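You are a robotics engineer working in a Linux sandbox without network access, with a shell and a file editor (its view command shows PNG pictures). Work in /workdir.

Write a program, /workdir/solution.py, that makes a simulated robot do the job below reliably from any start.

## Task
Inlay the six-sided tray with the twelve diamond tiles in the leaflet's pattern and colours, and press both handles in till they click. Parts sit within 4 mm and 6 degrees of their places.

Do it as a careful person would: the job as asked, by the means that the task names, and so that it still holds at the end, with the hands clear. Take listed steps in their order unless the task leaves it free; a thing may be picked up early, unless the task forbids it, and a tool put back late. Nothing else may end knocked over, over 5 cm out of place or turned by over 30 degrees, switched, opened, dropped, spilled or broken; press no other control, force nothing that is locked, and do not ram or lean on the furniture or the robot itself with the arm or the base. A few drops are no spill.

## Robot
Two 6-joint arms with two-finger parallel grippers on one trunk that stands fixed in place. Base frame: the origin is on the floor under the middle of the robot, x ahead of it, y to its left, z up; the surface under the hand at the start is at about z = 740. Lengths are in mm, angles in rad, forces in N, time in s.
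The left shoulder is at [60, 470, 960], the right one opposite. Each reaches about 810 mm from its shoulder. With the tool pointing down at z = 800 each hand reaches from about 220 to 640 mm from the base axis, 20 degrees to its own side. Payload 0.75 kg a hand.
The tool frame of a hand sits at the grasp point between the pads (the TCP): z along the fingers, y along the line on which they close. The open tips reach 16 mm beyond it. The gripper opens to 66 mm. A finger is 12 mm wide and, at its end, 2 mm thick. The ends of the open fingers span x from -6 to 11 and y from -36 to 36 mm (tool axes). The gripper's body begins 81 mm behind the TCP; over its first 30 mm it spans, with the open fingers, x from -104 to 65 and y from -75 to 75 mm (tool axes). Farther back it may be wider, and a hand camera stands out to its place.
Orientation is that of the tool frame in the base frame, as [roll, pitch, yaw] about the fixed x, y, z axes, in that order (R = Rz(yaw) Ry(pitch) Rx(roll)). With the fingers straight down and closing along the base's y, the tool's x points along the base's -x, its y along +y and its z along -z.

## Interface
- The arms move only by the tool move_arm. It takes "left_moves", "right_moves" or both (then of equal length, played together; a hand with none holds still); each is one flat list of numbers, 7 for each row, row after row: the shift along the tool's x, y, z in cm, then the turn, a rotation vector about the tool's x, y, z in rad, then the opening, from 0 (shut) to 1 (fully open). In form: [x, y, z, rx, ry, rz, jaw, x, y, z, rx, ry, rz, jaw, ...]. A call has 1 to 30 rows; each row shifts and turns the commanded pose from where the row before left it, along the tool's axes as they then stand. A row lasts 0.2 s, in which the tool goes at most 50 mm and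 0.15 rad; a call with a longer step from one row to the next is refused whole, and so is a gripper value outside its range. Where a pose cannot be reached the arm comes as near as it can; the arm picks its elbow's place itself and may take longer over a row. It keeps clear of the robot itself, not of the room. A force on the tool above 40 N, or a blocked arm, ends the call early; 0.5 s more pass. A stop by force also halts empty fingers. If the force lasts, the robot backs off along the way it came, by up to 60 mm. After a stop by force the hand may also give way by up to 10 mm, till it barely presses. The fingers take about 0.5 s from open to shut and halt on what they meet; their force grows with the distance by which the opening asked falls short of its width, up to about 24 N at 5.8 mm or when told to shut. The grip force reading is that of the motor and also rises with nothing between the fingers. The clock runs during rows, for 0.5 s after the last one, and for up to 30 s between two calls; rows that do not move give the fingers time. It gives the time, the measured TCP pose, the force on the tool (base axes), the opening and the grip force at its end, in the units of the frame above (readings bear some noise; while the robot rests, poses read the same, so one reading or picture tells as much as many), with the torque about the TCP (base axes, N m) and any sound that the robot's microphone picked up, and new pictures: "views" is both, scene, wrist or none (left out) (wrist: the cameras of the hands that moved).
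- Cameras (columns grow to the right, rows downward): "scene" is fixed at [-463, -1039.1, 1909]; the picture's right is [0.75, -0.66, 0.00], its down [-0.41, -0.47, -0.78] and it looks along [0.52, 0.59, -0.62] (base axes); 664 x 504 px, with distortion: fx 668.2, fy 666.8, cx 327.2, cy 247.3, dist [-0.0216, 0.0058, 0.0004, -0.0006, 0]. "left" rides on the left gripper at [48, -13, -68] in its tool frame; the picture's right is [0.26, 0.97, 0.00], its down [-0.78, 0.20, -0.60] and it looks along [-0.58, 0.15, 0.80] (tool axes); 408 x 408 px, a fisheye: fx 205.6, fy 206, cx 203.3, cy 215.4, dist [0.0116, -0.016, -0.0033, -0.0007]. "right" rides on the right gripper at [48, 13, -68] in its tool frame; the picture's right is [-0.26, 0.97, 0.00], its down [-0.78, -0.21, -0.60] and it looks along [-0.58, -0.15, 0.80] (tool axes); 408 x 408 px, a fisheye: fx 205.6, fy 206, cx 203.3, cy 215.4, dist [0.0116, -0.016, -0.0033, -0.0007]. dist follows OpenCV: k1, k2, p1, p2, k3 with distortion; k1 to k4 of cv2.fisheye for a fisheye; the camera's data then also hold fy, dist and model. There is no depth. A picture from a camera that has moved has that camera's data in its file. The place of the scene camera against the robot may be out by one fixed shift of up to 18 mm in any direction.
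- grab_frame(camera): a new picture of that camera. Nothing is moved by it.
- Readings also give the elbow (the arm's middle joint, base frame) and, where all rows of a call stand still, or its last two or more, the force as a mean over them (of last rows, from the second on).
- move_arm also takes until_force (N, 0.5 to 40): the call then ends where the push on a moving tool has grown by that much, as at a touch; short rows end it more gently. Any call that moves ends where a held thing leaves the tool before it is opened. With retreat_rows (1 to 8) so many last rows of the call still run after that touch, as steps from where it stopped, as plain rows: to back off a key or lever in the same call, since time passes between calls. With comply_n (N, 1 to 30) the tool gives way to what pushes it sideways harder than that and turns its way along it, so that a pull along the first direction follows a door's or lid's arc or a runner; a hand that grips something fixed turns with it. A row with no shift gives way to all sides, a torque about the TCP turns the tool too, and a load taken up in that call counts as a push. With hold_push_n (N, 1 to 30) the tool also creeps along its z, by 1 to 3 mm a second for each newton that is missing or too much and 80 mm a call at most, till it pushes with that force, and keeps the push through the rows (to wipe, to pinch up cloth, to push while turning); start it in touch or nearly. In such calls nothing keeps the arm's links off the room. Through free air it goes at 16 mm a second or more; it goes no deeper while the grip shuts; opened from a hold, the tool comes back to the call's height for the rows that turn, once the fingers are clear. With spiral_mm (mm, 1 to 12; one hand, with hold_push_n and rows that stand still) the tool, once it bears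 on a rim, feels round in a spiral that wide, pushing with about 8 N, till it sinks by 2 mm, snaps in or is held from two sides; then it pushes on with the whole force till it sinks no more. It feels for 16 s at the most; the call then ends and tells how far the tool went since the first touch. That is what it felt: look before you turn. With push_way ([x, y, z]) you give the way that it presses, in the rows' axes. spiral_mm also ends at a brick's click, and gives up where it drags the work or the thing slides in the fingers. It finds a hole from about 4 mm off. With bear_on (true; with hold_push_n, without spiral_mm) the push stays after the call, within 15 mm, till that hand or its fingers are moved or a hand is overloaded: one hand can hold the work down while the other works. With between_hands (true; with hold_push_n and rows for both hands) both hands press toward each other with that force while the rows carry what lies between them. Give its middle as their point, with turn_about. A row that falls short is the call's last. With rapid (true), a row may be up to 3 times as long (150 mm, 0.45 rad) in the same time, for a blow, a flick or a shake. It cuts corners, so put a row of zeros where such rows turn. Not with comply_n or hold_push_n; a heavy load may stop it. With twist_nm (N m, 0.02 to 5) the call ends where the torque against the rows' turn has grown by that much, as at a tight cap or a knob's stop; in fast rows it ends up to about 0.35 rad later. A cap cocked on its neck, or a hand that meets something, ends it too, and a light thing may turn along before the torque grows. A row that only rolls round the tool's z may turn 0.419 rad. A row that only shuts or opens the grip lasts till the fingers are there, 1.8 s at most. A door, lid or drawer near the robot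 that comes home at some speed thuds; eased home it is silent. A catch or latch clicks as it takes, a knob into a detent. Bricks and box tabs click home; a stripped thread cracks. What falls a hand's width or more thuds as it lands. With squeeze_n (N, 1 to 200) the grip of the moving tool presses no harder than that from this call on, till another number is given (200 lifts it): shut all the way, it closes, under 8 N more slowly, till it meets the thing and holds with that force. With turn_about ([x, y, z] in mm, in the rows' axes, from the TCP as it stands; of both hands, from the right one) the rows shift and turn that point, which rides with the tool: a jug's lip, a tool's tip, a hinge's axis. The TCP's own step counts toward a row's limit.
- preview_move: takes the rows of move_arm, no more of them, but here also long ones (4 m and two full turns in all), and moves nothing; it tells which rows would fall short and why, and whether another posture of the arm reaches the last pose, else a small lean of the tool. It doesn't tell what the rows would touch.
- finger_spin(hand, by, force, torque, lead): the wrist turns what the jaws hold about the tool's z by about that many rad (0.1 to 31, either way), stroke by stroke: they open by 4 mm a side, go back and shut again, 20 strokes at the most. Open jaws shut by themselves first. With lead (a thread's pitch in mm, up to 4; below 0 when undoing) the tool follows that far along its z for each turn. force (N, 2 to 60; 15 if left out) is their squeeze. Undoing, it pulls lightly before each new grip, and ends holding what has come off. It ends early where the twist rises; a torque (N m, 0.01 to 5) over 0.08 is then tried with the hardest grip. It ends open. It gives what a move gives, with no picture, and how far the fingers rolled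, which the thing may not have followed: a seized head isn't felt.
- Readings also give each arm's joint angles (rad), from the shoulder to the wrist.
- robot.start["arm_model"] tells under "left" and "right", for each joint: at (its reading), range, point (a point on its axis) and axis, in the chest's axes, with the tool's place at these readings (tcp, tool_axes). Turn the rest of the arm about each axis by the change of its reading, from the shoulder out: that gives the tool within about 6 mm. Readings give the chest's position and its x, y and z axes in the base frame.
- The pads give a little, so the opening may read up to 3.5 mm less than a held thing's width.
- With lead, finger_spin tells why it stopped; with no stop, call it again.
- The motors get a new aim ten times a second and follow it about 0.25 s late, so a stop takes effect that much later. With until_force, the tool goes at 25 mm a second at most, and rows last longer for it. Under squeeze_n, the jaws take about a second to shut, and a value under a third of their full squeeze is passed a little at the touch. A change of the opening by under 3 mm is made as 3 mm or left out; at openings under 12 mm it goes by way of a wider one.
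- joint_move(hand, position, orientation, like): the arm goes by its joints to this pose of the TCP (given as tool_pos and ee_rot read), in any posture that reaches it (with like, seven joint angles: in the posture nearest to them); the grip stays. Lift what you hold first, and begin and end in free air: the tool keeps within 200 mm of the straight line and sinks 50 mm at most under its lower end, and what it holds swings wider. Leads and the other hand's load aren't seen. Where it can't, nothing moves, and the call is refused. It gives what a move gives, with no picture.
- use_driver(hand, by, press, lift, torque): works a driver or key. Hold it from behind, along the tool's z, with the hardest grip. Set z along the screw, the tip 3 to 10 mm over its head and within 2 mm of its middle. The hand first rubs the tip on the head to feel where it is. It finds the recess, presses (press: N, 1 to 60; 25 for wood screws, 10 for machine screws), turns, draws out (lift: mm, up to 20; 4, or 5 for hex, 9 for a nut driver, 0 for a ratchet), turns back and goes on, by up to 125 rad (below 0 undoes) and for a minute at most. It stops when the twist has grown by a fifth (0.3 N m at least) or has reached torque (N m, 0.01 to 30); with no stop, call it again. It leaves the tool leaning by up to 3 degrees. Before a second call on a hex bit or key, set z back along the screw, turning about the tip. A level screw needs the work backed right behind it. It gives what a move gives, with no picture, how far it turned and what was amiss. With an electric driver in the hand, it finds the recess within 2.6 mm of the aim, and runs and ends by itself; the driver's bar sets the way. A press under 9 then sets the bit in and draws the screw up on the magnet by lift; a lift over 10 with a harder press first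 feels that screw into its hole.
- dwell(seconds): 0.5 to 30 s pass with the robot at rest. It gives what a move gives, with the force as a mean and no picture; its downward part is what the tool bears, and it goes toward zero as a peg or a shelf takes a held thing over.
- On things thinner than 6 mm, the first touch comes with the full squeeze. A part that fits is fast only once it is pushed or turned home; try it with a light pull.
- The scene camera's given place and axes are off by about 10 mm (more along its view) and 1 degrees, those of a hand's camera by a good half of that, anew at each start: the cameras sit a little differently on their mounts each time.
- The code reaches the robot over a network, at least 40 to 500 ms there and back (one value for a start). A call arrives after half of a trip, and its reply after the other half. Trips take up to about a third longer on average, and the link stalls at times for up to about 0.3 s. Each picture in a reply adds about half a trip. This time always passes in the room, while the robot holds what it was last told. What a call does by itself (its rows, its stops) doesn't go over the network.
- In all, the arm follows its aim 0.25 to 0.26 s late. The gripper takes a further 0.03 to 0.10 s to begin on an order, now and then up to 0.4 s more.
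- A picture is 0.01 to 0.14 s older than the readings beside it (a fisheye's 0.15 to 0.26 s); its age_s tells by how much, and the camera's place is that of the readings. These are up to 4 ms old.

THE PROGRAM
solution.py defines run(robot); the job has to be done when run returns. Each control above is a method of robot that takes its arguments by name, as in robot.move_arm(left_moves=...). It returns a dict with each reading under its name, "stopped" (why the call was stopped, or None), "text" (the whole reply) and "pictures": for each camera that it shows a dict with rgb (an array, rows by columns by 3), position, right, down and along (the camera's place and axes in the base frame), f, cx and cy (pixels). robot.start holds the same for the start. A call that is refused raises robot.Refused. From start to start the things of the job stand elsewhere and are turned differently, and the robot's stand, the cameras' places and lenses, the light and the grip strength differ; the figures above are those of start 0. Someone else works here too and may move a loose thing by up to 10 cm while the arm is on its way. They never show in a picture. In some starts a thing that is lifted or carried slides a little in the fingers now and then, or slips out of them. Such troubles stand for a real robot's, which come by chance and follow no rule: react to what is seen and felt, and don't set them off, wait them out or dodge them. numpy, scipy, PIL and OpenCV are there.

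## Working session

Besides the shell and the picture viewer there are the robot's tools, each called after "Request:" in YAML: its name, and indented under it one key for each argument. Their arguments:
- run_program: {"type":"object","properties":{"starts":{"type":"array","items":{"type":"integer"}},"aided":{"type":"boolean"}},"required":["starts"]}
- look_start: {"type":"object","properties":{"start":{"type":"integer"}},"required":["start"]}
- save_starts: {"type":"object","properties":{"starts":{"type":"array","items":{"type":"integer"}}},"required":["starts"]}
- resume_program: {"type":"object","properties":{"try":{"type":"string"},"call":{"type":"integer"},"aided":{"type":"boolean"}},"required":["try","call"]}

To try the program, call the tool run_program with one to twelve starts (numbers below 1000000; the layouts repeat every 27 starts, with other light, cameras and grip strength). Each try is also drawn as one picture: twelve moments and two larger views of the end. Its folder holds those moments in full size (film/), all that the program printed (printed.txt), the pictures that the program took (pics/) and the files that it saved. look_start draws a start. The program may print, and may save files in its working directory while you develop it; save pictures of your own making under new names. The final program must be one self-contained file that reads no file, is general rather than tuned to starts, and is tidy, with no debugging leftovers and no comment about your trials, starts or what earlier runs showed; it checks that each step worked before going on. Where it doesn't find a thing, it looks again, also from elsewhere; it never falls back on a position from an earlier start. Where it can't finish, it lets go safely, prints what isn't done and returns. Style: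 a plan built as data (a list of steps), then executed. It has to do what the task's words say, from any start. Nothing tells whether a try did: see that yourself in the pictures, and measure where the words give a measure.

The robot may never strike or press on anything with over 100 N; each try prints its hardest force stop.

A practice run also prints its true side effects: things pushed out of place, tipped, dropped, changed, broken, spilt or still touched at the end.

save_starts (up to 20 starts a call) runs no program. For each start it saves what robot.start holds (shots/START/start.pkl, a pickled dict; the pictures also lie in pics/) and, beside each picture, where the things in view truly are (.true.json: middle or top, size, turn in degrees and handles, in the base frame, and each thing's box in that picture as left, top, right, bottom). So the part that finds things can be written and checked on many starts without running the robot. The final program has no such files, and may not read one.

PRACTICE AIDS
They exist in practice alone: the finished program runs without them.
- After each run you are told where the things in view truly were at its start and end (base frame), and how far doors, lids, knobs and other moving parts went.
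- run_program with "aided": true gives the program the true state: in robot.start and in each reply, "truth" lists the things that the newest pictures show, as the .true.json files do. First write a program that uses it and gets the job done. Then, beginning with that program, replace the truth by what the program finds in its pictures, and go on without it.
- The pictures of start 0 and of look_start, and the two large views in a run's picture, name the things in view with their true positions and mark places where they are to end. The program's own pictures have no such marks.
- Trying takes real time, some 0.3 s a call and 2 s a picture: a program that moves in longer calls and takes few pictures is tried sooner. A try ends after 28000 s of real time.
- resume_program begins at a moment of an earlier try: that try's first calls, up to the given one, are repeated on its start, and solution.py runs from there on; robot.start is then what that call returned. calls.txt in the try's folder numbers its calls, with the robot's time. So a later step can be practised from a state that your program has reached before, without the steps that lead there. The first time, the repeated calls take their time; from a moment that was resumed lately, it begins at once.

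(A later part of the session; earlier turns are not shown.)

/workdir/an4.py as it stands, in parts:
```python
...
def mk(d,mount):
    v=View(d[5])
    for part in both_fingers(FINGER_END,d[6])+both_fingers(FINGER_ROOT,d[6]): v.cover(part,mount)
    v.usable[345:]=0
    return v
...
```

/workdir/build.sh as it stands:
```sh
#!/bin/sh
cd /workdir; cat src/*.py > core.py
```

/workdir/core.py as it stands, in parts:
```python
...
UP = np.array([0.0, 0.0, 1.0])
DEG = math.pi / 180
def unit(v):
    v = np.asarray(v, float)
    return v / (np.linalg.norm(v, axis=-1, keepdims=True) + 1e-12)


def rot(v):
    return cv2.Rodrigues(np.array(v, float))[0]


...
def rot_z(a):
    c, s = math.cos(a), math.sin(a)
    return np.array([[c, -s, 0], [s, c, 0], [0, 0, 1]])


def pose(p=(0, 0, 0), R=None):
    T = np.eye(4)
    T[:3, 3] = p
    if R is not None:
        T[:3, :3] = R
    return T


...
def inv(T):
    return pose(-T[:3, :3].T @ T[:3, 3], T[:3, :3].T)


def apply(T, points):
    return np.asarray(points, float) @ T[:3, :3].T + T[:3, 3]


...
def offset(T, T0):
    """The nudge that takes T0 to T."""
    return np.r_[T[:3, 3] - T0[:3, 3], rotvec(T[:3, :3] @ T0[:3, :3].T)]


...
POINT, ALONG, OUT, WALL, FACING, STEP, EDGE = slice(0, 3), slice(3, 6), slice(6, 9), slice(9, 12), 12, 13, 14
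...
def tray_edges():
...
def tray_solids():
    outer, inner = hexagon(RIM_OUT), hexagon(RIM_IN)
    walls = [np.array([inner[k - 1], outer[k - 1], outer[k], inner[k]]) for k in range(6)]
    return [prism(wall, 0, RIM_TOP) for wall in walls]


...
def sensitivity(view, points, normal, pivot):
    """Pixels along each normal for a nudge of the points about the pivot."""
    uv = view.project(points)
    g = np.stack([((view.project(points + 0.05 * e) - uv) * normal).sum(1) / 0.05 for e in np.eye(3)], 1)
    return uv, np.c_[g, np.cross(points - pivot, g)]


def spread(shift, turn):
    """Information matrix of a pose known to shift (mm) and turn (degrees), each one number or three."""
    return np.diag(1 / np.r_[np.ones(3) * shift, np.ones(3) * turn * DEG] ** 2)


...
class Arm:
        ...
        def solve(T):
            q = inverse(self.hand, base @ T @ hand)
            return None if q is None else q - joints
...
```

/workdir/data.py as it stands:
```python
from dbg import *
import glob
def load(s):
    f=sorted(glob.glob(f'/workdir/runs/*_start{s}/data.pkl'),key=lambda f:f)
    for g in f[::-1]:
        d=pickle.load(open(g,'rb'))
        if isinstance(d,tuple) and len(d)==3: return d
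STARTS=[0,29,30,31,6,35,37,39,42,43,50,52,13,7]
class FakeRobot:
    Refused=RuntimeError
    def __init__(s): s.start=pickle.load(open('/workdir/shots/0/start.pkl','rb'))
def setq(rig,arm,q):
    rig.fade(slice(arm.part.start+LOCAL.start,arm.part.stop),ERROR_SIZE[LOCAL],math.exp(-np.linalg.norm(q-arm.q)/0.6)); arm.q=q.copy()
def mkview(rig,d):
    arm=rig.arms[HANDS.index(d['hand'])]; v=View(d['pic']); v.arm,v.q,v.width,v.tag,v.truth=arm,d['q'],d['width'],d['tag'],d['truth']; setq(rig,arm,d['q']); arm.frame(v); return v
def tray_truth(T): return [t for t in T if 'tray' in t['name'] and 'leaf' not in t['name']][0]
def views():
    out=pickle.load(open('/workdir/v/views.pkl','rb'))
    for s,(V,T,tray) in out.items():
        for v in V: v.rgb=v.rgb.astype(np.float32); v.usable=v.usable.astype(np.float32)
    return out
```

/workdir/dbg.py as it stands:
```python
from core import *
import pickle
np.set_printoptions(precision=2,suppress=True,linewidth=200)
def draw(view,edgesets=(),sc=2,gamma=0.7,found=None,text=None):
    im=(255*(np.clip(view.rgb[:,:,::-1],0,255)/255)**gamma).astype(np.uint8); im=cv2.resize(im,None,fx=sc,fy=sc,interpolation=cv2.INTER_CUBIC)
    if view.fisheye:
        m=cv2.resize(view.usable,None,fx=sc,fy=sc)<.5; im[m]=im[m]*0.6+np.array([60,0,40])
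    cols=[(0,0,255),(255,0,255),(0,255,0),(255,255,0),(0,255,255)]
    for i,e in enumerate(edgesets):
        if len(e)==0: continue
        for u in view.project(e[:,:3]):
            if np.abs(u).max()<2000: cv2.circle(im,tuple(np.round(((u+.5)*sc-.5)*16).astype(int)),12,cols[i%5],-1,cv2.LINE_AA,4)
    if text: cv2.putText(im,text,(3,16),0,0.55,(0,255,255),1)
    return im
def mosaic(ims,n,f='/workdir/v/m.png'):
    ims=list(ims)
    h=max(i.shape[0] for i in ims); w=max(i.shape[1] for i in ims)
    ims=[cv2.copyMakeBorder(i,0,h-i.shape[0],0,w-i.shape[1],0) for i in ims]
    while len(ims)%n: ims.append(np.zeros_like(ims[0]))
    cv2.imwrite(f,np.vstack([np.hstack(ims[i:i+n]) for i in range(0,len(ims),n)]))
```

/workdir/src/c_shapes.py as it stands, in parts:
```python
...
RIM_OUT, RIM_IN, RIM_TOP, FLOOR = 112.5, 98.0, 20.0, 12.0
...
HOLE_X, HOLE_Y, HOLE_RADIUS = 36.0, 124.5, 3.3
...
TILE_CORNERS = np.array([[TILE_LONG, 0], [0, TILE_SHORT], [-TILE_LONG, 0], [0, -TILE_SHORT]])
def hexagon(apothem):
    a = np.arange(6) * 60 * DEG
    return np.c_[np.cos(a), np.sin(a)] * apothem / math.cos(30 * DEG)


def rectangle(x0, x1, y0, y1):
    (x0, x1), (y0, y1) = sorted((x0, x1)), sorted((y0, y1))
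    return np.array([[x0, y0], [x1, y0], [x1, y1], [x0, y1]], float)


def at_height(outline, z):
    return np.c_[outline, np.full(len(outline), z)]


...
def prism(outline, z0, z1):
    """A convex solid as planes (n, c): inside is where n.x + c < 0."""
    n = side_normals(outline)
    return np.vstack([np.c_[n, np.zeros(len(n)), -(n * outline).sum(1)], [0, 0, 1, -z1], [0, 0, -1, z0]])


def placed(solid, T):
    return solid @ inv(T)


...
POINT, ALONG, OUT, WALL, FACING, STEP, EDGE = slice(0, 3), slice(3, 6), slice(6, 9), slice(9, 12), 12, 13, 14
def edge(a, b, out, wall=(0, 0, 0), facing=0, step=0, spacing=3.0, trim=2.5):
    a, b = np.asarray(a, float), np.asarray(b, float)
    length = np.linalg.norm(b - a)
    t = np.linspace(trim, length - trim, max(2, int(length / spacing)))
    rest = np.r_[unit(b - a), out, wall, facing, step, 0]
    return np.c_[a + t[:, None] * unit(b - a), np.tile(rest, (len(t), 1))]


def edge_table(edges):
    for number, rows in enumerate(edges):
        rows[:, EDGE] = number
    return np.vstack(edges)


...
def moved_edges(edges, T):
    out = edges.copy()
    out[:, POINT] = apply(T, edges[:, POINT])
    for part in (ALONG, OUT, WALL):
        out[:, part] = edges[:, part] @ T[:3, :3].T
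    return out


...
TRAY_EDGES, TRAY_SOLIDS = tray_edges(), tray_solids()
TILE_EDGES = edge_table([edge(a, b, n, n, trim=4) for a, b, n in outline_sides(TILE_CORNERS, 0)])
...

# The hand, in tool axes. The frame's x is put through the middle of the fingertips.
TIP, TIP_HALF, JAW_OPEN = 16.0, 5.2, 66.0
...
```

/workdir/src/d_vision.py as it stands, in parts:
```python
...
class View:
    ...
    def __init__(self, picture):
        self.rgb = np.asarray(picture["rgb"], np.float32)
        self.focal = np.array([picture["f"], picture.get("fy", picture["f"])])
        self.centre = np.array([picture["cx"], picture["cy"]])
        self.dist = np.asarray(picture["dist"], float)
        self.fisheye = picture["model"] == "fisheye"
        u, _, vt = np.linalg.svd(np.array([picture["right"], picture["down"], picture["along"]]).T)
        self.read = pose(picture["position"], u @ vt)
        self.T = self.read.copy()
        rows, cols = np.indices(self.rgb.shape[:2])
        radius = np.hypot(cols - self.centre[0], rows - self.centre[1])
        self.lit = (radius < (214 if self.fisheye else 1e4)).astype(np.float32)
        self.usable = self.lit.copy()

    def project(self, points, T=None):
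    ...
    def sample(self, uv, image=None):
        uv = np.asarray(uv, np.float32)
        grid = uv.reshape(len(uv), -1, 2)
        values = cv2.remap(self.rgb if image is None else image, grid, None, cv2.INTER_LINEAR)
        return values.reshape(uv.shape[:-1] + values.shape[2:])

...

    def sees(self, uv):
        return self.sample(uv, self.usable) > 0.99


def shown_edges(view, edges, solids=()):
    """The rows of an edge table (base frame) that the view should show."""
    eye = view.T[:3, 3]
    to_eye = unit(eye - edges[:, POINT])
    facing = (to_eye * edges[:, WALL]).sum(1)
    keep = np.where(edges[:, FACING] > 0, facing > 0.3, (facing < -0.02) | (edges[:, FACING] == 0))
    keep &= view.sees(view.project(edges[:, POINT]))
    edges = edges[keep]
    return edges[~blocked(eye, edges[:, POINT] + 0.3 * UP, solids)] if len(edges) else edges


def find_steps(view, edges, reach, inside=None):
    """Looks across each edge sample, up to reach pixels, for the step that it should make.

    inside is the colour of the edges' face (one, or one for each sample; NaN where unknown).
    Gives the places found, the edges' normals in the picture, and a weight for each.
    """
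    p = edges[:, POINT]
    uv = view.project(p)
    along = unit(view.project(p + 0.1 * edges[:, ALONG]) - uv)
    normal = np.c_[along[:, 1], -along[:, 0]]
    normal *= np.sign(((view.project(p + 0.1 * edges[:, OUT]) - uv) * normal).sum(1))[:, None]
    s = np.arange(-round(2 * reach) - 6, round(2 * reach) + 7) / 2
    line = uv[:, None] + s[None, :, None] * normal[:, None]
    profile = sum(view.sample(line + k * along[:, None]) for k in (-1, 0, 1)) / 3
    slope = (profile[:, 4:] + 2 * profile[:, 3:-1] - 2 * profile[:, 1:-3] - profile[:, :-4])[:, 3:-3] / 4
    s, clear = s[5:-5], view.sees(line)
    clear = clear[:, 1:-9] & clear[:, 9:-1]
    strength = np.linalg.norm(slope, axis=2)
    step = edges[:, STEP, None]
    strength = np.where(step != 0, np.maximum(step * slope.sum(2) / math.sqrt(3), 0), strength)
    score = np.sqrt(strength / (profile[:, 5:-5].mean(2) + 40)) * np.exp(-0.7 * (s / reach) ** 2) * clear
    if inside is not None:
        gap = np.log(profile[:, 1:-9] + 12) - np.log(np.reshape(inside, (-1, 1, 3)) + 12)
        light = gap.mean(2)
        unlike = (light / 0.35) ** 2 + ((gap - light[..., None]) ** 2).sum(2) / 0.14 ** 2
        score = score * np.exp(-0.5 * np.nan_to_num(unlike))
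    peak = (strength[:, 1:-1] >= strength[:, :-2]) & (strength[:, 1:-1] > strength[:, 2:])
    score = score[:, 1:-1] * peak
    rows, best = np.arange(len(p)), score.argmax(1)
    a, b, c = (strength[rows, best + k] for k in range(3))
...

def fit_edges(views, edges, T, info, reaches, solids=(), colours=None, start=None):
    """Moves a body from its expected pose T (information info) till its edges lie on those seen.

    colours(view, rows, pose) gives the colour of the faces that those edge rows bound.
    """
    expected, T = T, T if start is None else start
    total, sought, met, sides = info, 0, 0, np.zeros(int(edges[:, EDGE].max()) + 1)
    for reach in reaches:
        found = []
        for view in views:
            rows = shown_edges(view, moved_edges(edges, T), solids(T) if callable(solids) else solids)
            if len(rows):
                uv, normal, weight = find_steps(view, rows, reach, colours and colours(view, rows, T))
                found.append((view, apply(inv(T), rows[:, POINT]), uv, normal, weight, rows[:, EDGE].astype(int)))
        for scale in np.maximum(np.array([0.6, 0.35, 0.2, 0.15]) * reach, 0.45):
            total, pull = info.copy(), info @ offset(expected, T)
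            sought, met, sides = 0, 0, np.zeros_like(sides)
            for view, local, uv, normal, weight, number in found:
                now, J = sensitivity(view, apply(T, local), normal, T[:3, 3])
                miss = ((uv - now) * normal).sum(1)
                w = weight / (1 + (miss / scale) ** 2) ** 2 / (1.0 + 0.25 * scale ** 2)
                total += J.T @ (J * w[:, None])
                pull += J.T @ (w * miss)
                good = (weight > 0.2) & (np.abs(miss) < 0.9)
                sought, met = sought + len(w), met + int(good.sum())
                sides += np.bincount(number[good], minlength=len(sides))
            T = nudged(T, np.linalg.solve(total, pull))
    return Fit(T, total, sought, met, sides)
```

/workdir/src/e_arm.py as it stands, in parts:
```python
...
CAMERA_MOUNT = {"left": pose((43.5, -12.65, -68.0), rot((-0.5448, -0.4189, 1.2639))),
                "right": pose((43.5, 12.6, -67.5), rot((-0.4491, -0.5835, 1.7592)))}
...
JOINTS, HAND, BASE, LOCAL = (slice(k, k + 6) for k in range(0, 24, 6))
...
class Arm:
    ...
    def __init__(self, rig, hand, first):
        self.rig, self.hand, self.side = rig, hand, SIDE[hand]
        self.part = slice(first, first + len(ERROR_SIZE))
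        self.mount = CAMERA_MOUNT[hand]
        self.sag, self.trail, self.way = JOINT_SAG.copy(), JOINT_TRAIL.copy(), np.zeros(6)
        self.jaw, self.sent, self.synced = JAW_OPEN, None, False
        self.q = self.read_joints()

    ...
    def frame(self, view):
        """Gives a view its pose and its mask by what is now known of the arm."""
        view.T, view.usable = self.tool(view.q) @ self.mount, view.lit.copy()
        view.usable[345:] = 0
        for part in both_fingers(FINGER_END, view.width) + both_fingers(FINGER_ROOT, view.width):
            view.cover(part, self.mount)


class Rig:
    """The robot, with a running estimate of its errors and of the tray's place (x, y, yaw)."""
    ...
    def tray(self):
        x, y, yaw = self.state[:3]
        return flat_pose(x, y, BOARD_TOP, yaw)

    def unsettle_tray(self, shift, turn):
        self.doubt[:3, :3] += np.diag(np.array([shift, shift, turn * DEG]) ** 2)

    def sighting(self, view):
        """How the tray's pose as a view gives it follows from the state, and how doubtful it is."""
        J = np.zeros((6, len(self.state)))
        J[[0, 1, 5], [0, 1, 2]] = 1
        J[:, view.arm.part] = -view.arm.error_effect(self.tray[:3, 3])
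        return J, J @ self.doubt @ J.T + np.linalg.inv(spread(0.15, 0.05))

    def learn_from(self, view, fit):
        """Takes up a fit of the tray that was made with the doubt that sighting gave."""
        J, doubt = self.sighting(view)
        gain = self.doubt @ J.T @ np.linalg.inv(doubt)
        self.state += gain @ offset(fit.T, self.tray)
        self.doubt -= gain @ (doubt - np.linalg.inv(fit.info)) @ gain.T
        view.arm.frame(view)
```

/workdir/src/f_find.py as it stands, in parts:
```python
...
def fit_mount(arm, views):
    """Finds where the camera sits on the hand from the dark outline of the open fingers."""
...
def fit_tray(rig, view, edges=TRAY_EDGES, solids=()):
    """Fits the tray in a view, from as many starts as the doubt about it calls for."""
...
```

View /workdir/v/m.png

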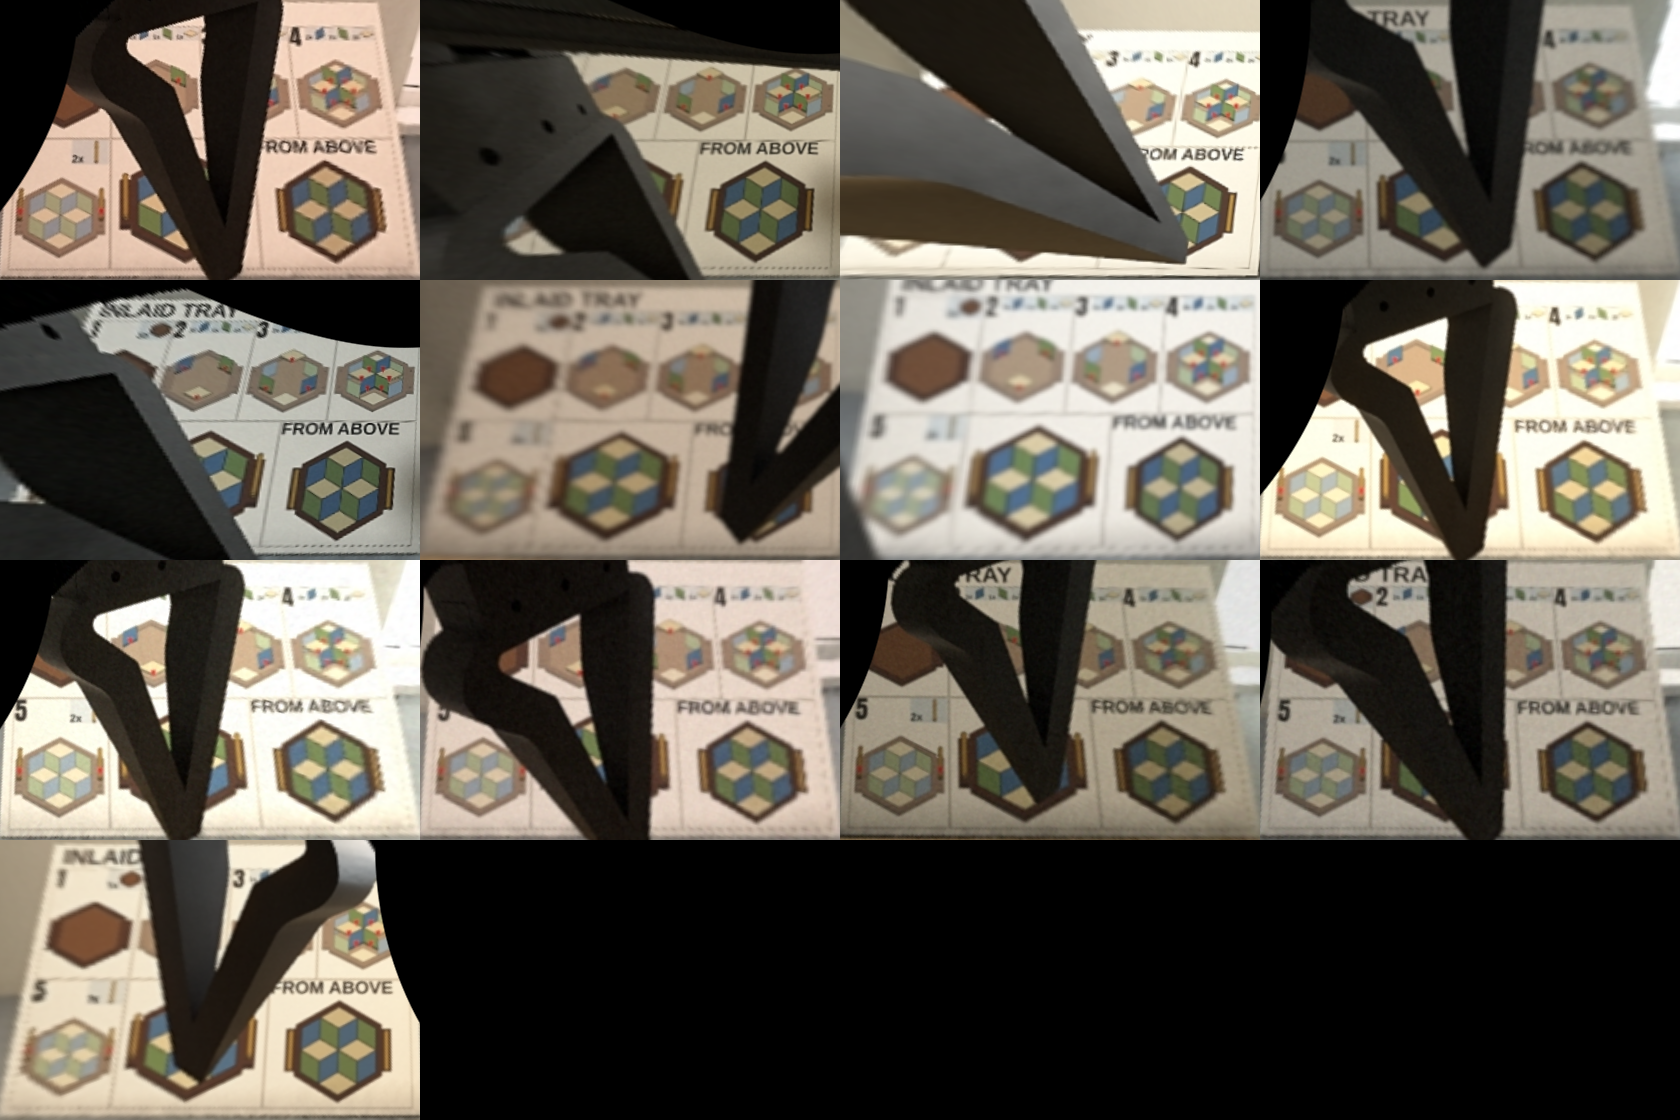

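```bash
cd /workdir && python3 - <<'E'
p='/workdir/src/d_vision.py'; s=open(p).read()
s=s.replace('''def find_steps(view, edges, reach, inside=None):
    """Looks across each edge sample, up to reach pixels, for the step that it should make.

    inside is the colour of the edges' face (one, or one for each sample; NaN where unknown).
    Gives the places found, the edges' normals in the picture, and a weight for each.
    """''','''def find_steps(view, edges, reach, judge=None):
    """Looks across each edge sample, up to reach pixels, for the step that it should make.

    judge(view, edges, inner, outer) rates a step by the pixels just inside and outside it.
    Gives the places found, the edges' normals in the picture, and a weight for each.
    """''')
a=s.index("    if inside is not None:"); b=s.index("    peak = ")
s=s[:a]+'''    if judge:
        score = score * judge(view, edges, line[:, 1:-9], line[:, 9:-1])
'''+s[b:]
s=s.replace('''solids=(), colours=None, start=None):''','''solids=(), judge=None, start=None):''')
s=s.replace('''    colours(view, rows, pose) gives the colour of the faces that those edge rows bound.
''','''    edges is the body's edge table, or gives it for the eye's place in the body's frame.
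''')
s=s.replace('''    total, sought, met, sides = info, 0, 0, np.zeros(int(edges[:, EDGE].max()) + 1)
''','')
s=s.replace('''            rows = shown_edges(view, moved_edges(edges, T), solids(T) if callable(solids) else solids)
''','''            rows = edges(apply(inv(T), view.T[:3, 3])) if callable(edges) else edges
            rows = shown_edges(view, moved_edges(rows, T), solids(T) if callable(solids) else solids)
''')
s=s.replace("find_steps(view, rows, reach, colours and colours(view, rows, T))","find_steps(view, rows, reach, judge)")
s=s.replace("sought, met, sides = 0, 0, np.zeros_like(sides)","sought, met, sides = 0, 0, np.zeros(4)")
s=s.replace("sides += np.bincount(number[good], minlength=len(sides))","sides += np.bincount(number[good], minlength=4)[:4]")
s=s.replace('''        self.usable = self.lit.copy()
''','''        self.usable, self.maps = self.lit.copy(), {}
''')
s=s.replace('''    def sees(self, uv):
        return self.sample(uv, self.usable) > 0.99
''','''    def sees(self, uv):
        return self.sample(uv, self.usable) > 0.99

    def tints(self):
        """Red and blue against green, and green itself, as logarithms."""
        light = np.log(cv2.GaussianBlur(self.rgb, (0, 0), 0.6) + 6)
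        return light[..., 0] - light[..., 1], light[..., 2] - light[..., 1], light[..., 1]

    def evidence(self, stuff):
        """For each pixel: 1 where it looks like this stuff, -1 where not, 0 where it is hidden."""
        if stuff not in self.maps:
            self.maps[stuff] = likeness(self, stuff).astype(np.float32) * 2 - 1
        return self.maps[stuff] * self.usable


def ramp(x, low, high):
    return np.clip((x - low) / (high - low), 0, 1)


def board_tint(views):
    """The tint of the board's wood in one camera's pictures: the measure for all other colours."""
    tints = np.vstack([np.stack(view.tints(), -1)[(view.usable > 0) & (view.rgb.max(2) < 245)] for view in views])
    tint = np.array([0.2, -0.38])
    for reach in (0.2, 0.12, 0.07, 0.05):
        tint = np.median(tints[(np.linalg.norm(tints[:, :2] - tint, axis=1) < reach) & (tints[:, 2] > 4.2), :2], 0)
    return tint


def likeness(view, stuff):
    red, blue, light = view.tints()
    red, blue, burnt = red - view.arm.tint[0], blue - view.arm.tint[1], ramp(view.rgb.max(2), 240, 250)
    if stuff == "blue":
        return ramp(blue - red, 0.7, 0.88)
    if stuff == "green":
        return ramp(-red - blue, 0.13, 0.24) * ramp(-red, 0.12, 0.22) * (1 - ramp(view.rgb[..., 0], 225, 245))
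    if stuff == "cream":
        plain = ramp(blue - red, 0.17, 0.27) * ramp(blue - red, 0.5, 0.42) * ramp(np.abs(red + blue - 0.04), 0.15, 0.09)
        return plain + burnt * (ramp(blue, 0.09, 0.16) * ramp(blue, 0.44, 0.36) - plain)
    if stuff == "walnut":
        return ramp(red + 0.65 * blue, 0.05, 0.11) * ramp(red, -0.16, -0.08)
    brass = (ramp(-blue, 0.1, 0.3) * ramp(red, -0.26, -0.16)).astype(np.float32)
    disc = cv2.getStructuringElement(cv2.MORPH_ELLIPSE, (15, 15))
    gleam = ramp(cv2.morphologyEx(light, cv2.MORPH_TOPHAT, disc), 0.08, 0.22)
    return np.maximum(brass, gleam * cv2.dilate(cv2.blur(brass, (3, 3)), disc[2:-2, 2:-2]) * ramp(red, -0.3, -0.24))


def agreement(views, stuff, points):
    """The mean evidence at sets of points (one set a row), summed over the views."""
    return sum(view.sample(view.project(points), view.evidence(stuff)).mean(1) for view in views)


def carried(poses, points):
    """The same points carried by each of many poses."""
    return np.einsum("nij,kj->nki", poses[:, :3, :3], points) + poses[:, None, :3, 3]


def scattered(poses, sizes, rng):
    """Poses nudged at random; sizes are in mm and degrees, along the base's axes."""
    d, poses = rng.normal(size=(len(poses), 6)) * sizes, poses.copy()
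    poses[:, :3, 3] += d[:, :3]
    poses[:, :3, :3] = Rotation.from_rotvec(d[:, 3:] * DEG).as_matrix() @ poses[:, :3, :3]
    return poses


def search(rate, starts, sizes, count=300, rounds=10):
    """The best pose, and its rating, that a shrinking random search finds from these starts."""
    rng, poses, sizes = np.random.default_rng(0), np.array(starts), np.array(sizes, float)
    for k in range(rounds):
        poses = np.vstack([poses, scattered(poses[np.arange(count) % len(poses)], sizes * 0.75 ** k, rng)])
        rating = rate(poses)
        order = np.argsort(-rating)[:max(3, count // (8 + 4 * k))]
        poses = poses[order]
    return poses[0], float(rating[order[0]])


def seeds(views, stuff, centre, half, blur, least, apart, most=8):
    """Places, on the level of the centre, around which the views show much of this stuff."""
    x, y = np.meshgrid(*(np.arange(-h, h + 1, 3.0) for h in half), indexing="ij")
    points = np.stack([x, y, 0 * x], -1) + centre
    total, weight = 0, 1e-3
    for view in views:
        uv = view.project(points)
        near = (200 / np.linalg.norm(points - view.T[:3, 3], axis=2)) ** 3
        total = total + near * view.sample(uv, view.evidence(stuff) + view.usable) / 2
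        weight = weight + near * view.sample(uv, view.usable)
    amount, found = cv2.GaussianBlur(total / weight, (0, 0), blur / 3), []
    while len(found) < most and amount.max() > least:
        found.append(points[np.unravel_index(amount.argmax(), amount.shape)])
        amount[np.linalg.norm(points - found[-1], axis=2) < apart] = 0
    return found
''')
open(p,'w').write(s)

p='/workdir/src/c_shapes.py'; s=open(p).read()
s=s.replace('''# The hand, in tool axes.''','''# A handle's frame lies in the middle of its bar, x along the bar, the pegs pointing to -z.
BAR_HALF, BAR_RADIUS, POST_RADIUS, COLLAR_TOP, COLLAR_DEPTH, PEG_DEPTH = 52.0, 6.0, 4.0, 27.0, 30.0, 39.0
HANDLE_RODS = [((-BAR_HALF, 0, 0), (BAR_HALF, 0, 0), BAR_RADIUS)] + [
    ((x, 0, -top), (x, 0, -bottom), radius) for x in (-HOLE_X, HOLE_X) for top, bottom, radius in
    [(5, COLLAR_TOP, POST_RADIUS), (COLLAR_TOP, COLLAR_DEPTH, 7.0), (COLLAR_DEPTH, PEG_DEPTH, 3.0)]]
HANDLE_RODS = [(np.array(a, float), np.array(b, float), radius) for a, b, radius in HANDLE_RODS]


def handle_edges(eye):
    """The outline of a handle as seen from this place in its frame."""
    edges = []
    for a, b, radius in HANDLE_RODS:
        axis, rows = unit(b - a), []
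        across = unit(np.cross(axis, eye - a))
        for n in (across, -across):
            rows.append(edge(a + radius * n, b + radius * n, n, spacing=2, trim=1))
        for end, way in ((a, -axis), (b, axis)):
            behind = np.cross(across, axis) * -np.sign(way @ (eye - end))
            for angle in np.linspace(-60, 60, 5) * DEG:
                n = behind * math.cos(angle) + across * math.sin(angle)
                rows.append(np.r_[end + radius * n, np.cross(axis, n), unit(n + way), np.zeros(6)][None])
        edges.append(np.vstack(rows))
    edges = edge_table(edges)
    ray, keep = unit(edges[:, POINT] + edges[:, OUT] - eye), np.ones(len(edges), bool)
    for number, (a, b, radius) in enumerate(HANDLE_RODS):
        spine = np.linspace(a, b, int(np.linalg.norm(b - a) / 2) + 2) - eye
        apart = np.sqrt(np.maximum((spine ** 2).sum(1) - (ray @ spine.T) ** 2, 0)).min(1)
        slim = radius if number % 3 != 2 else radius * (0.3 + 0.7 * abs(unit(eye - a)[2]))
        keep &= (apart > slim) | (edges[:, EDGE] == number)
    return edges[keep]


# The hand, in tool axes.''')
open(p,'w').write(s)
p='/workdir/src/e_arm.py'; s=open(p).read()
s=s.replace("self.mount = CAMERA_MOUNT[hand]","self.mount, self.tint = CAMERA_MOUNT[hand], None")
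open(p,'w').write(s)
E
cat >> src/f_find.py <<'E'


def grid_in(outline, step):
    """Points spread over a convex outline."""
    low, high = outline.min(0), outline.max(0)
    points = np.array(list(itertools.product(*(np.arange(a + (b - a) % step / 2, b, step) for a, b in zip(low, high)))))
    return points[(at_height(points, 0.5) @ prism(outline, 0, 1)[:, :3].T + prism(outline, 0, 1)[:, 3]).max(1) < 0]


def ring_of(outline, count):
    return np.vstack([np.linspace(a, b, count, endpoint=False) for a, b in zip(outline, np.roll(outline, -1, 0))])


TRAY_IN = at_height(np.vstack([ring_of(hexagon(106), 8), ring_of(hexagon(60), 3)]
                              + [grid_in(rectangle(-50, 50, s * 117, s * 133), 12) for s in (1, -1)]), RIM_TOP)
TRAY_OUT = at_height(np.array([p for p in ring_of(hexagon(124), 9) if abs(p[1]) < 120]
                              + [(x, s * 147) for x in range(-50, 51, 12) for s in (1, -1)]), RIM_TOP / 2)
TILE_IN = at_height(np.vstack([ring_of(TILE_CORNERS * 0.85, 6), ring_of(TILE_CORNERS * 0.45, 2)]), 0)
TILE_OUT = at_height(ring_of(TILE_CORNERS * 1.22, 8), -3)


def spot_tray(views, centre, half):
    """The tray's rough pose by its dark wood, and how well it matches (0 to 1)."""
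    def rate(poses):
        return (agreement(views, "walnut", carried(poses, TRAY_IN)) - agreement(views, "walnut", carried(poses, TRAY_OUT))) / 2
    starts = [pose(p - RIM_TOP * UP) for p in seeds(views, "walnut", centre + RIM_TOP * UP, half, 55, 0.25, 120, 3)]
    if not starts:
        return None, 0.0
    T, rating = search(rate, starts, (25, 25, 3, 1, 1, 5), 400, 12)
    return T, rating / len(views)


def tile_judge(colour, middle):
    """Takes a step for a tile's edge if what lies inside it is like the tile's face farther in."""
    def judge(view, edges, inner, outer):
        face = view.project(edges[:, POINT] + 0.3 * (middle(edges) - edges[:, POINT]))[:, None]
        gap = np.log(view.sample(inner) + 12) - np.log(view.sample(face) + 12)
        light = gap.mean(2)
        unlike = (light / 0.3) ** 2 + ((gap - light[..., None]) ** 2).sum(2) / 0.14 ** 2
        return np.exp(-0.5 * unlike * view.sees(face)) * (0.75 + 0.25 * view.sample(inner, view.evidence(colour)))
    return judge


def tile_match(views, colour, poses):
    return (agreement(views, colour, carried(poses, TILE_IN)) - agreement(views, colour, carried(poses, TILE_OUT))) / 2


def fit_tile(views, colour, T, info, reaches=(6, 4, 2.5, 2), solids=(), start=None):
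    middle = (T if start is None else start)[:3, 3]
    fit = fit_edges(views, TILE_EDGES, T, info, reaches, solids, tile_judge(colour, lambda edges: middle), start)
    return fit


BAR_SPINE = np.c_[np.linspace(-49, 49, 13), np.zeros((13, 2))]
POST_SPINE = np.array([(x, 0, -z) for x in (-HOLE_X, HOLE_X) for z in (11, 17, 23)], float)
COLLAR_SPINE = np.array([(x, 0, -28.5) for x in (-HOLE_X, HOLE_X)], float)
BAR_BEYOND = np.array([(s * (BAR_HALF + d), 0, 0) for s in (1, -1) for d in (3.5, 5)], float)


def handle_match(views, poses):
    """How well each pose puts brass on the rods of a handle and none beside them (up to 1 a view)."""
    total = 0
    for view in views:
        def brass(points):
            return agreement([view], "brass", points)
        for spine, axis, radius, weight in ((BAR_SPINE, 0, BAR_RADIUS, 0.22), (POST_SPINE, 2, POST_RADIUS, 0.16),
                                            (COLLAR_SPINE, 2, 7.0, 0.07)):
            middle = carried(poses, spine)
            across = unit(np.cross(poses[:, None, :3, axis], middle - view.T[:3, 3]))
            total = total + weight * (brass(np.hstack([middle + k * (radius - 1.8) * across for k in (1, -1)]))
                                      - brass(np.hstack([middle + k * (radius + 2.5) * across for k in (1, -1)])))
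        total = total - 0.1 * brass(carried(poses, BAR_BEYOND))
    return total


def handle_judge(view, edges, inner, outer):
    brass = view.evidence("brass")
    is_peg = ((edges[:, EDGE] > 0) & (edges[:, EDGE] % 3 == 0))[:, None]
    return np.where(is_peg, 0.8, 0.6 + 0.4 * view.sample(inner, brass)) * (0.6 - 0.4 * view.sample(outer, brass))


def handle_poses(place, yaws, rolls):
    return [pose(place, rot_z(yaw * DEG) @ rot([roll * DEG, 0, 0])) for yaw in yaws for roll in rolls]
E
./build.sh; cat > t2.py <<'E'
from data import *
import time,types
out={}
for s in STARTS:
    t0=time.time(); D,T,S=load(s); rig=Rig(FakeRobot()); c=tray_truth(T)['centre']; rig.state[:2]=c[:2]; rig.unsettle_tray(.5,.2)
    V=[]
    for a in rig.arms:
        vs=[mkview(rig,d) for d in D if d['hand']==a.hand and d['tag'] in('V0','V3','V1','V2')]
        f=fit_mount(a,vs); a.tint=board_tint(vs); print(s,a.hand,a.tint,end=' | ')
        Ts,r=spot_tray(vs[:1],np.array([520,25,755.]),(200,250)); print('V0 spot',(Ts[:2,3]-c[:2]).round(),round(r,2),end=' | ')
        for d in sorted([d for d in D if d['hand']==a.hand],key=lambda d:d['tag']!='V3'):
            v=mkview(rig,d)
            n=len(shown_edges(v,moved_edges(TRAY_EDGES,rig.tray)))
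            if n>80:
                if d['tag']=='V3':
                    Ts,r=spot_tray([v],rig.tray[:3,3],(100,100)); print(round(r,2),end=' ')
                    f=max((fit_edges([v],TRAY_EDGES,rig.tray,np.linalg.inv(rig.sighting(v)[1]),rs,start=Ts,solids=lambda T:[placed(x,T) for x in TRAY_SOLIDS]) for rs in([10,6,4,2.5,2],[6,4,2.5,2])),key=lambda f:f.met)
                else: f=fit_tray(rig,v)
                e=offset(f.T,rig.tray)
                print(f"{d['tag'][:2]} {np.linalg.norm(e[:3]):.0f} {f.met}/{f.sought}",end='; ')
                if f.share>.5: rig.learn_from(v,f); v.fit=f
            V.append(v)
        print()
    for v in V:
        if not hasattr(v,'fit'): 
            rig.state[v.arm.part][LOCAL]=0; v.arm.frame(v)
    out[s]=(V,T,rig.tray)
    for v in V: v.hand=v.arm.hand; v.mount=v.arm.mount; v.arm=types.SimpleNamespace(tint=v.arm.tint); v.rgb=v.rgb.astype(np.uint8); v.usable=v.usable.astype(np.uint8); v.lit=None; v.maps={}
pickle.dump(out,open('v/views.pkl','wb'))
E
time python3 t2.py
```

```text
0 left [ 0.32 -0.41] | V0 spot [  5. -12.] 0.77 | 0.85 V3 14 362/478; V0 2 321/351; V1 2 105/144; 
0 right [ 0.18 -0.32] | V0 spot [ 10. -14.] 0.71 | 0.82 V3 6 312/418; V0 6 310/316; V1 1 97/105; 
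29 left [ 0.23 -0.42] | V0 spot [ -6. -12.] 0.76 | 0.78 V3 9 364/462; V0 3 186/202; V1 1 133/176; ho 2 250/308; ho 0 248/306; 
29 right [ 0.2  -0.41] | V0 spot [-4.  1.] 0.87 | 0.83 V3 2 383/458; V0 1 307/319; V1 1 223/245; ha 1 77/109; 
30 left [ 0.19 -0.37] | V0 spot [ 4. -7.] 0.86 | 0.84 V3 2 348/470; V0 1 406/427; V1 2 158/216; ho 11 80/138; ha 2 43/88; 
30 right [ 0.2  -0.39] | V0 spot [-19.  -7.] 0.65 | 0.79 V3 14 329/460; V0 8 289/293; V1 1 186/213; 
31 left [ 0.2  -0.36] | V0 spot [-4. 10.] 0.73 | 0.76 V3 5 325/401; V0 4 388/410; 
31 right [ 0.19 -0.43] | V0 spot [-12. -19.] 0.67 | 0.82 V3 14 333/432; V0 5 332/335; V1 2 147/170; 
6 left [ 0.15 -0.33] | V0 spot [19.  0.] 0.74 | 0.82 V3 10 411/466; V0 1 184/197; V1 2 173/212; 
6 right [ 0.14 -0.32] | V0 spot [-3. -3.] 0.9 | 0.88 V3 1 392/505; V0 2 317/358; V1 2 220/268; 
35 left [ 0.28 -0.43] | V0 spot [ 4. 23.] 0.91 | 0.88 V3 10 360/470; V0 4 443/451; V1 3 121/164; 
35 right [ 0.25 -0.41] | V0 spot [ 7. 10.] 0.54 | 0.74 V3 6 375/409; V0 4 232/250; V1 1 95/103; 
37 left [ 0.17 -0.34] | V0 spot [-16.   0.] 0.82 | 0.83 V3 5 368/485; V0 3 232/253; V1 2 178/236; 
37 right [ 0.18 -0.33] | V0 spot [ 7. -2.] 0.83 | 0.86 V3 6 452/491; V0 1 312/319; V1 1 166/194; 
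39 left [ 0.24 -0.44] | V0 spot [-1. -3.] 0.84 | 0.83 V3 4 375/474; V0 1 364/369; V1 2 70/83; 
39 right [ 0.21 -0.4 ] | V0 spot [  7. -25.] 0.62 | 0.84 V3 20 395/438; V0 4 250/260; V1 1 270/317; ha 4 98/128; 
42 left [ 0.21 -0.39] | V0 spot [ -2. -18.] 0.85 | 0.81 V3 12 364/477; V0 4 364/378; 
42 right [ 0.2  -0.38] | V0 spot [-9. -2.] 0.74 | 0.84 V3 6 334/443; V0 4 227/242; V1 0 196/220; 
43 left [ 0.25 -0.37] | V0 spot [ 6. 13.] 0.86 | 0.86 V3 10 382/470; V0 2 382/391; V1 2 112/138; 
43 right [ 0.19 -0.34] | V0 spot [-8. 25.] 0.71 | 0.81 V3 10 302/396; V0 6 268/282; V1 1 115/142; 
50 left [ 0.23 -0.43] | V0 spot [-6. 15.] 0.84 | 0.84 V3 11 353/488; V0 3 278/302; V1 2 259/309; 
50 right [ 0.12 -0.37] | V0 spot [ 1. 17.] 0.78 | 0.81 V3 11 363/446; V0 2 291/299; V1 2 74/85; 
52 left [ 0.21 -0.36] | V0 spot [ 3. -7.] 0.62 | 0.79 V3 10 272/364; V0 5 231/243; V1 2 86/92; 
52 right [ 0.2  -0.36] | V0 spot [21.  3.] 0.88 | 0.88 V3 11 383/465; V0 4 428/437; V1 3 230/277; 
13 left [ 0.22 -0.38] | V0 spot [10. 13.] 0.91 | 0.86 V3 9 378/519; V0 4 421/444; V1 3 271/333; 
13 right [ 0.19 -0.34] | V0 spot [ 8. -6.] 0.67 | 0.8 V3 6 299/394; V0 2 208/226; V1 1 124/142; 
7 left [ 0.21 -0.39] | V0 spot [ 2. 17.] 1.0 | 0.89 V3 11 412/543; V0 2 512/514; V1 3 210/270; 
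7 right [ 0.23 -0.42] | V0 spot [-3. 19.] 0.63 | 0.83 V3 8 333/450; V0 1 264/290; V1 1 235/246; ho 2 109/121; 
real	0m26.451s
user	0m25.153s
sys	0m1.017s
```

```bash
cd /workdir && cat > t3.py <<'E'
from data import *
import core
from an4 import mk
A=views(); VS=[(v,tray) for s,(V,T,tray) in A.items() for v in V if v.tag=='V3']
for c in pickle.load(open('v/cams.pkl','rb')):
    if c['share']>.6 and c['met']>150:
        v=mk([0,0,0,0,0,c['pic'],c['w']],c['mount']); v.T=c['T']; VS.append((v,c['tray']))
print(len(VS))
names=['RIM_OUT','RIM_IN','FLOOR','LUG_TOP','LUG_HALF','LUG_OUT','HOLE_X','HOLE_Y','HOLE_RADIUS']; P=np.array([getattr(core,n) for n in names])+0.03; P0=P.copy()
def build(P):
    for n,p in zip(names,P): setattr(core,n,p)
    return core.tray_edges()
for it in range(3):
    dE=[(build(P+0.001*e)[:,:3]) for e in np.eye(len(P))]; E=build(P); dE=[(d-E[:,:3])/0.001 for d in dE]; sol=core.tray_solids()
    E=np.c_[E,np.arange(len(E))]; H=np.diag([1e4,1,1,1,1,1,1,1,1.]); g=np.zeros(len(P)); st={}
    for v,tray in VS:
        f=fit_edges([v],E,tray,spread(3,1),[4,3,2],lambda T:[placed(s,T) for s in sol]); v.T=tray@inv(f.T)@v.T
        rows=shown_edges(v,moved_edges(E,tray),[placed(s,tray) for s in sol]); uv,n,w=find_steps(v,rows,3); now,J=sensitivity(v,rows[:,:3],n,tray[:3,3]); m=((uv-now)*n).sum(1); k=rows[:,-1].astype(int)
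        Jp=np.stack([(J[:,:3]*d[k]).sum(1) for d in dE],1); W=w/(1+(m/.8)**2)**2
        F=np.c_[J,Jp]; h=F.T@(F*W[:,None]); b=F.T@(W*m); h[:6,:6]+=spread(3,1); S=h[6:,:6]@np.linalg.inv(h[:6,:6]); H+=h[6:,6:]-S@h[:6,6:]; g+=b[6:]-S@b[:6]
        for r,mm,ww,j in zip(E[k],m,w,J):
            key=('hole' if r[EDGE]<4 else 'lug' if abs(r[1])>113 else 'outer' if r[EDGE]<24 else 'inner' if r[2]>19 else 'floor',int(r[FACING]))
            st.setdefault(key,[]).append((mm,ww))
    P+=np.linalg.solve(H,g); print(dict(zip(names,P.round(2))))
    for k,x in st.items():
        x=np.array(x); ok=x[:,1]>.2; print('   ',k,len(x),'found %.2f'%ok.mean(),'met %.2f'%(ok&(abs(x[:,0])<.9)).mean(),np.percentile(x[ok,0],[10,50,90]))
ims=[draw(v,[shown_edges(v,moved_edges(E,t),[placed(s,t) for s in sol])],2,gamma=.6)[:560] for v,t in (VS[40],VS[47],VS[58],VS[33])]; mosaic(ims,2)
E
python3 t3.py | sed 's/np.float64//g' | tail -20
```

```text
156Traceback (most recent call last):
  File "/workdir/t3.py", line 14, in <module>
    dE=[(build(P+0.001*e)[:,:3]) for e in np.eye(len(P))]; E=build(P); dE=[(d-E[:,:3])/0.001 for d in dE]; sol=core.tray_solids()
                                                                            ~^~~~~~~~
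ValueError: operands could not be broadcast together with shapes (1020,3) (1028,3) 
```

View /workdir/v/m.png

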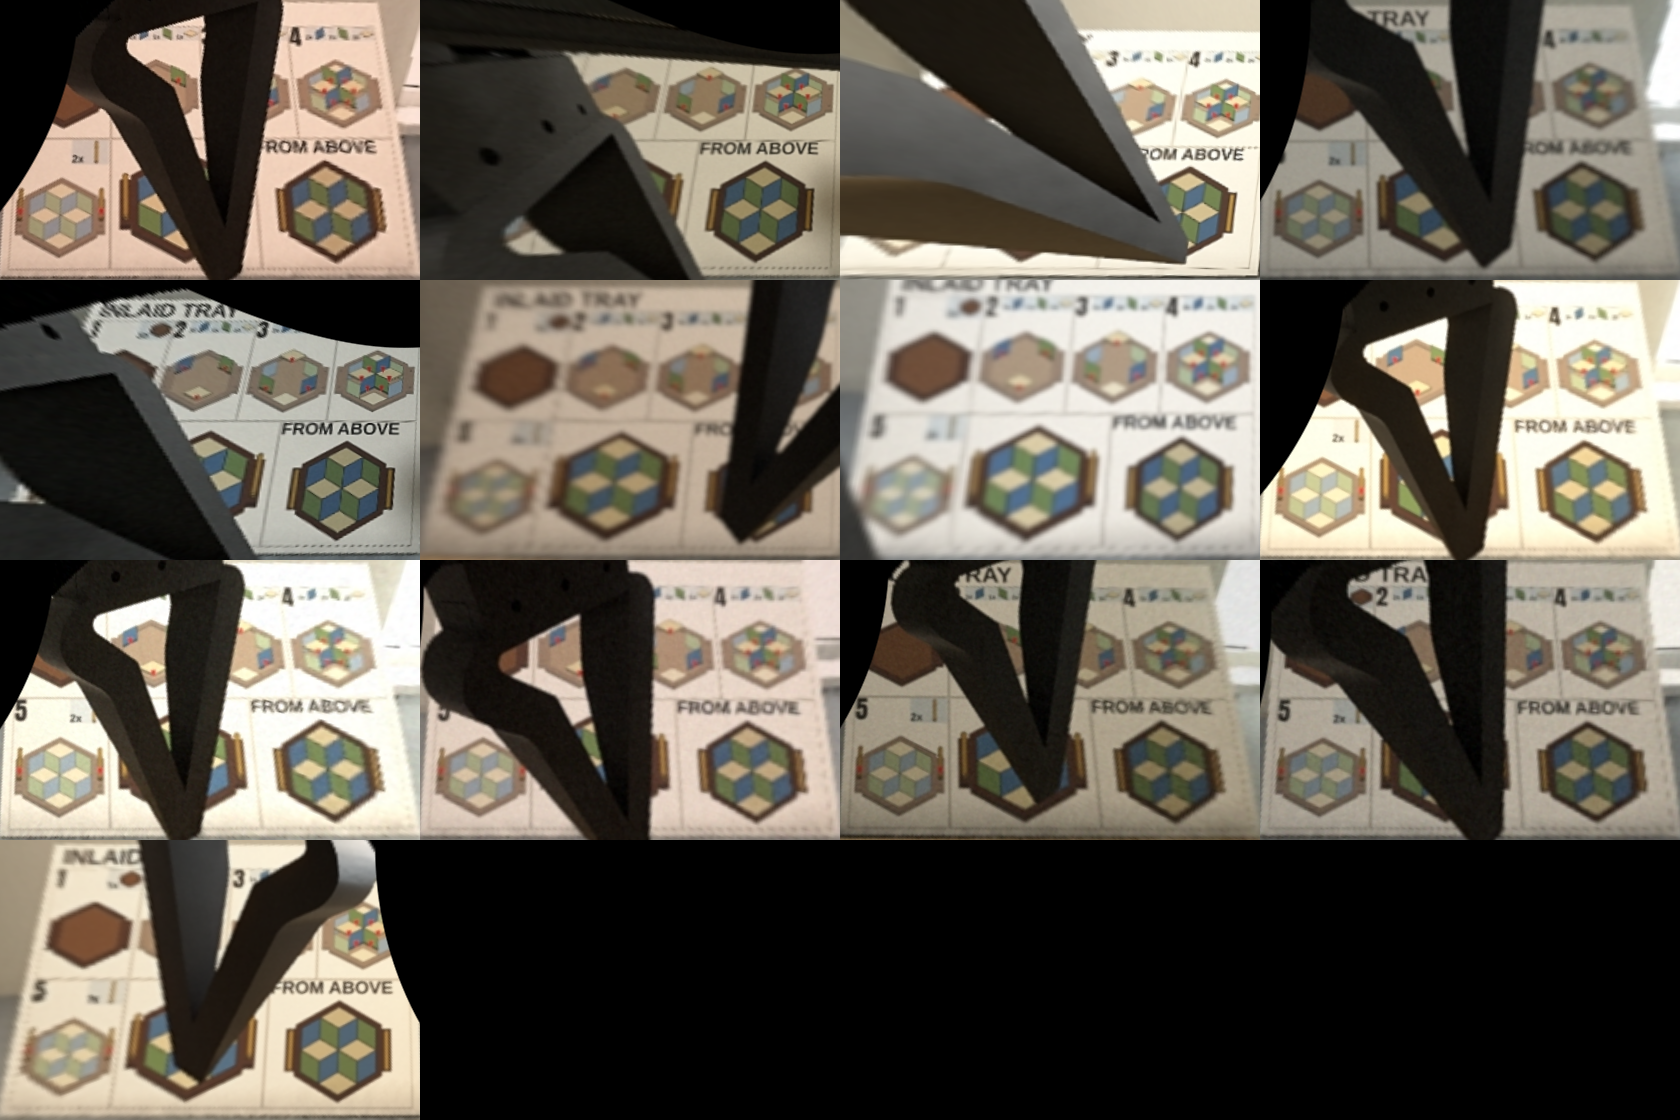

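```bash
cd /workdir && sed -i 's/for n in names\])+0.03/for n in names])+0.013*np.arange(1,10)/; s/P+0.001\*e/P+1e-5*e/; s/)\/0.001 for/)\/1e-5 for/' t3.py && python3 t3.py | sed 's/np.float64//g' | tail -17
```

```text
    ('lug', 1) 675 found 0.93 met 0.83 [-0.91 -0.05  0.2 ]
{'RIM_OUT': (112.51), 'RIM_IN': (97.98), 'FLOOR': (9.39), 'LUG_TOP': (20.24), 'LUG_HALF': (54.04), 'LUG_OUT': (136.84), 'HOLE_X': (36.15), 'HOLE_Y': (124.74), 'HOLE_RADIUS': (3.25)}
    ('hole', 0) 3440 found 0.97 met 0.89 [-0.55 -0.08  0.53]
    ('outer', -1) 17062 found 0.96 met 0.93 [-0.17  0.06  0.34]
    ('lug', -1) 7532 found 0.90 met 0.84 [-0.25  0.06  0.45]
    ('inner', 1) 15520 found 0.99 met 0.99 [-0.35 -0.06  0.2 ]
    ('floor', 1) 15583 found 0.99 met 0.97 [-0.04  0.19  0.52]
    ('outer', 1) 788 found 1.00 met 1.00 [-0.21 -0.02  0.12]
    ('lug', 1) 683 found 0.93 met 0.83 [-0.91 -0.06  0.2 ]
{'RIM_OUT': (112.51), 'RIM_IN': (97.98), 'FLOOR': (9.3), 'LUG_TOP': (20.26), 'LUG_HALF': (54.03), 'LUG_OUT': (136.85), 'HOLE_X': (36.16), 'HOLE_Y': (124.76), 'HOLE_RADIUS': (3.23)}
    ('hole', 0) 3441 found 0.97 met 0.90 [-0.48 -0.04  0.54]
    ('outer', -1) 17034 found 0.96 met 0.93 [-0.21  0.01  0.29]
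    ('lug', -1) 7524 found 0.90 met 0.84 [-0.29  0.01  0.42]
    ('inner', 1) 15511 found 0.99 met 0.99 [-0.28 -0.01  0.28]
    ('floor', 1) 15577 found 0.99 met 0.98 [-0.19  0.03  0.28]
    ('outer', 1) 783 found 1.00 met 1.00 [-0.21 -0.02  0.12]
    ('lug', 1) 676 found 0.93 met 0.85 [-0.64 -0.05  0.2 ]
```

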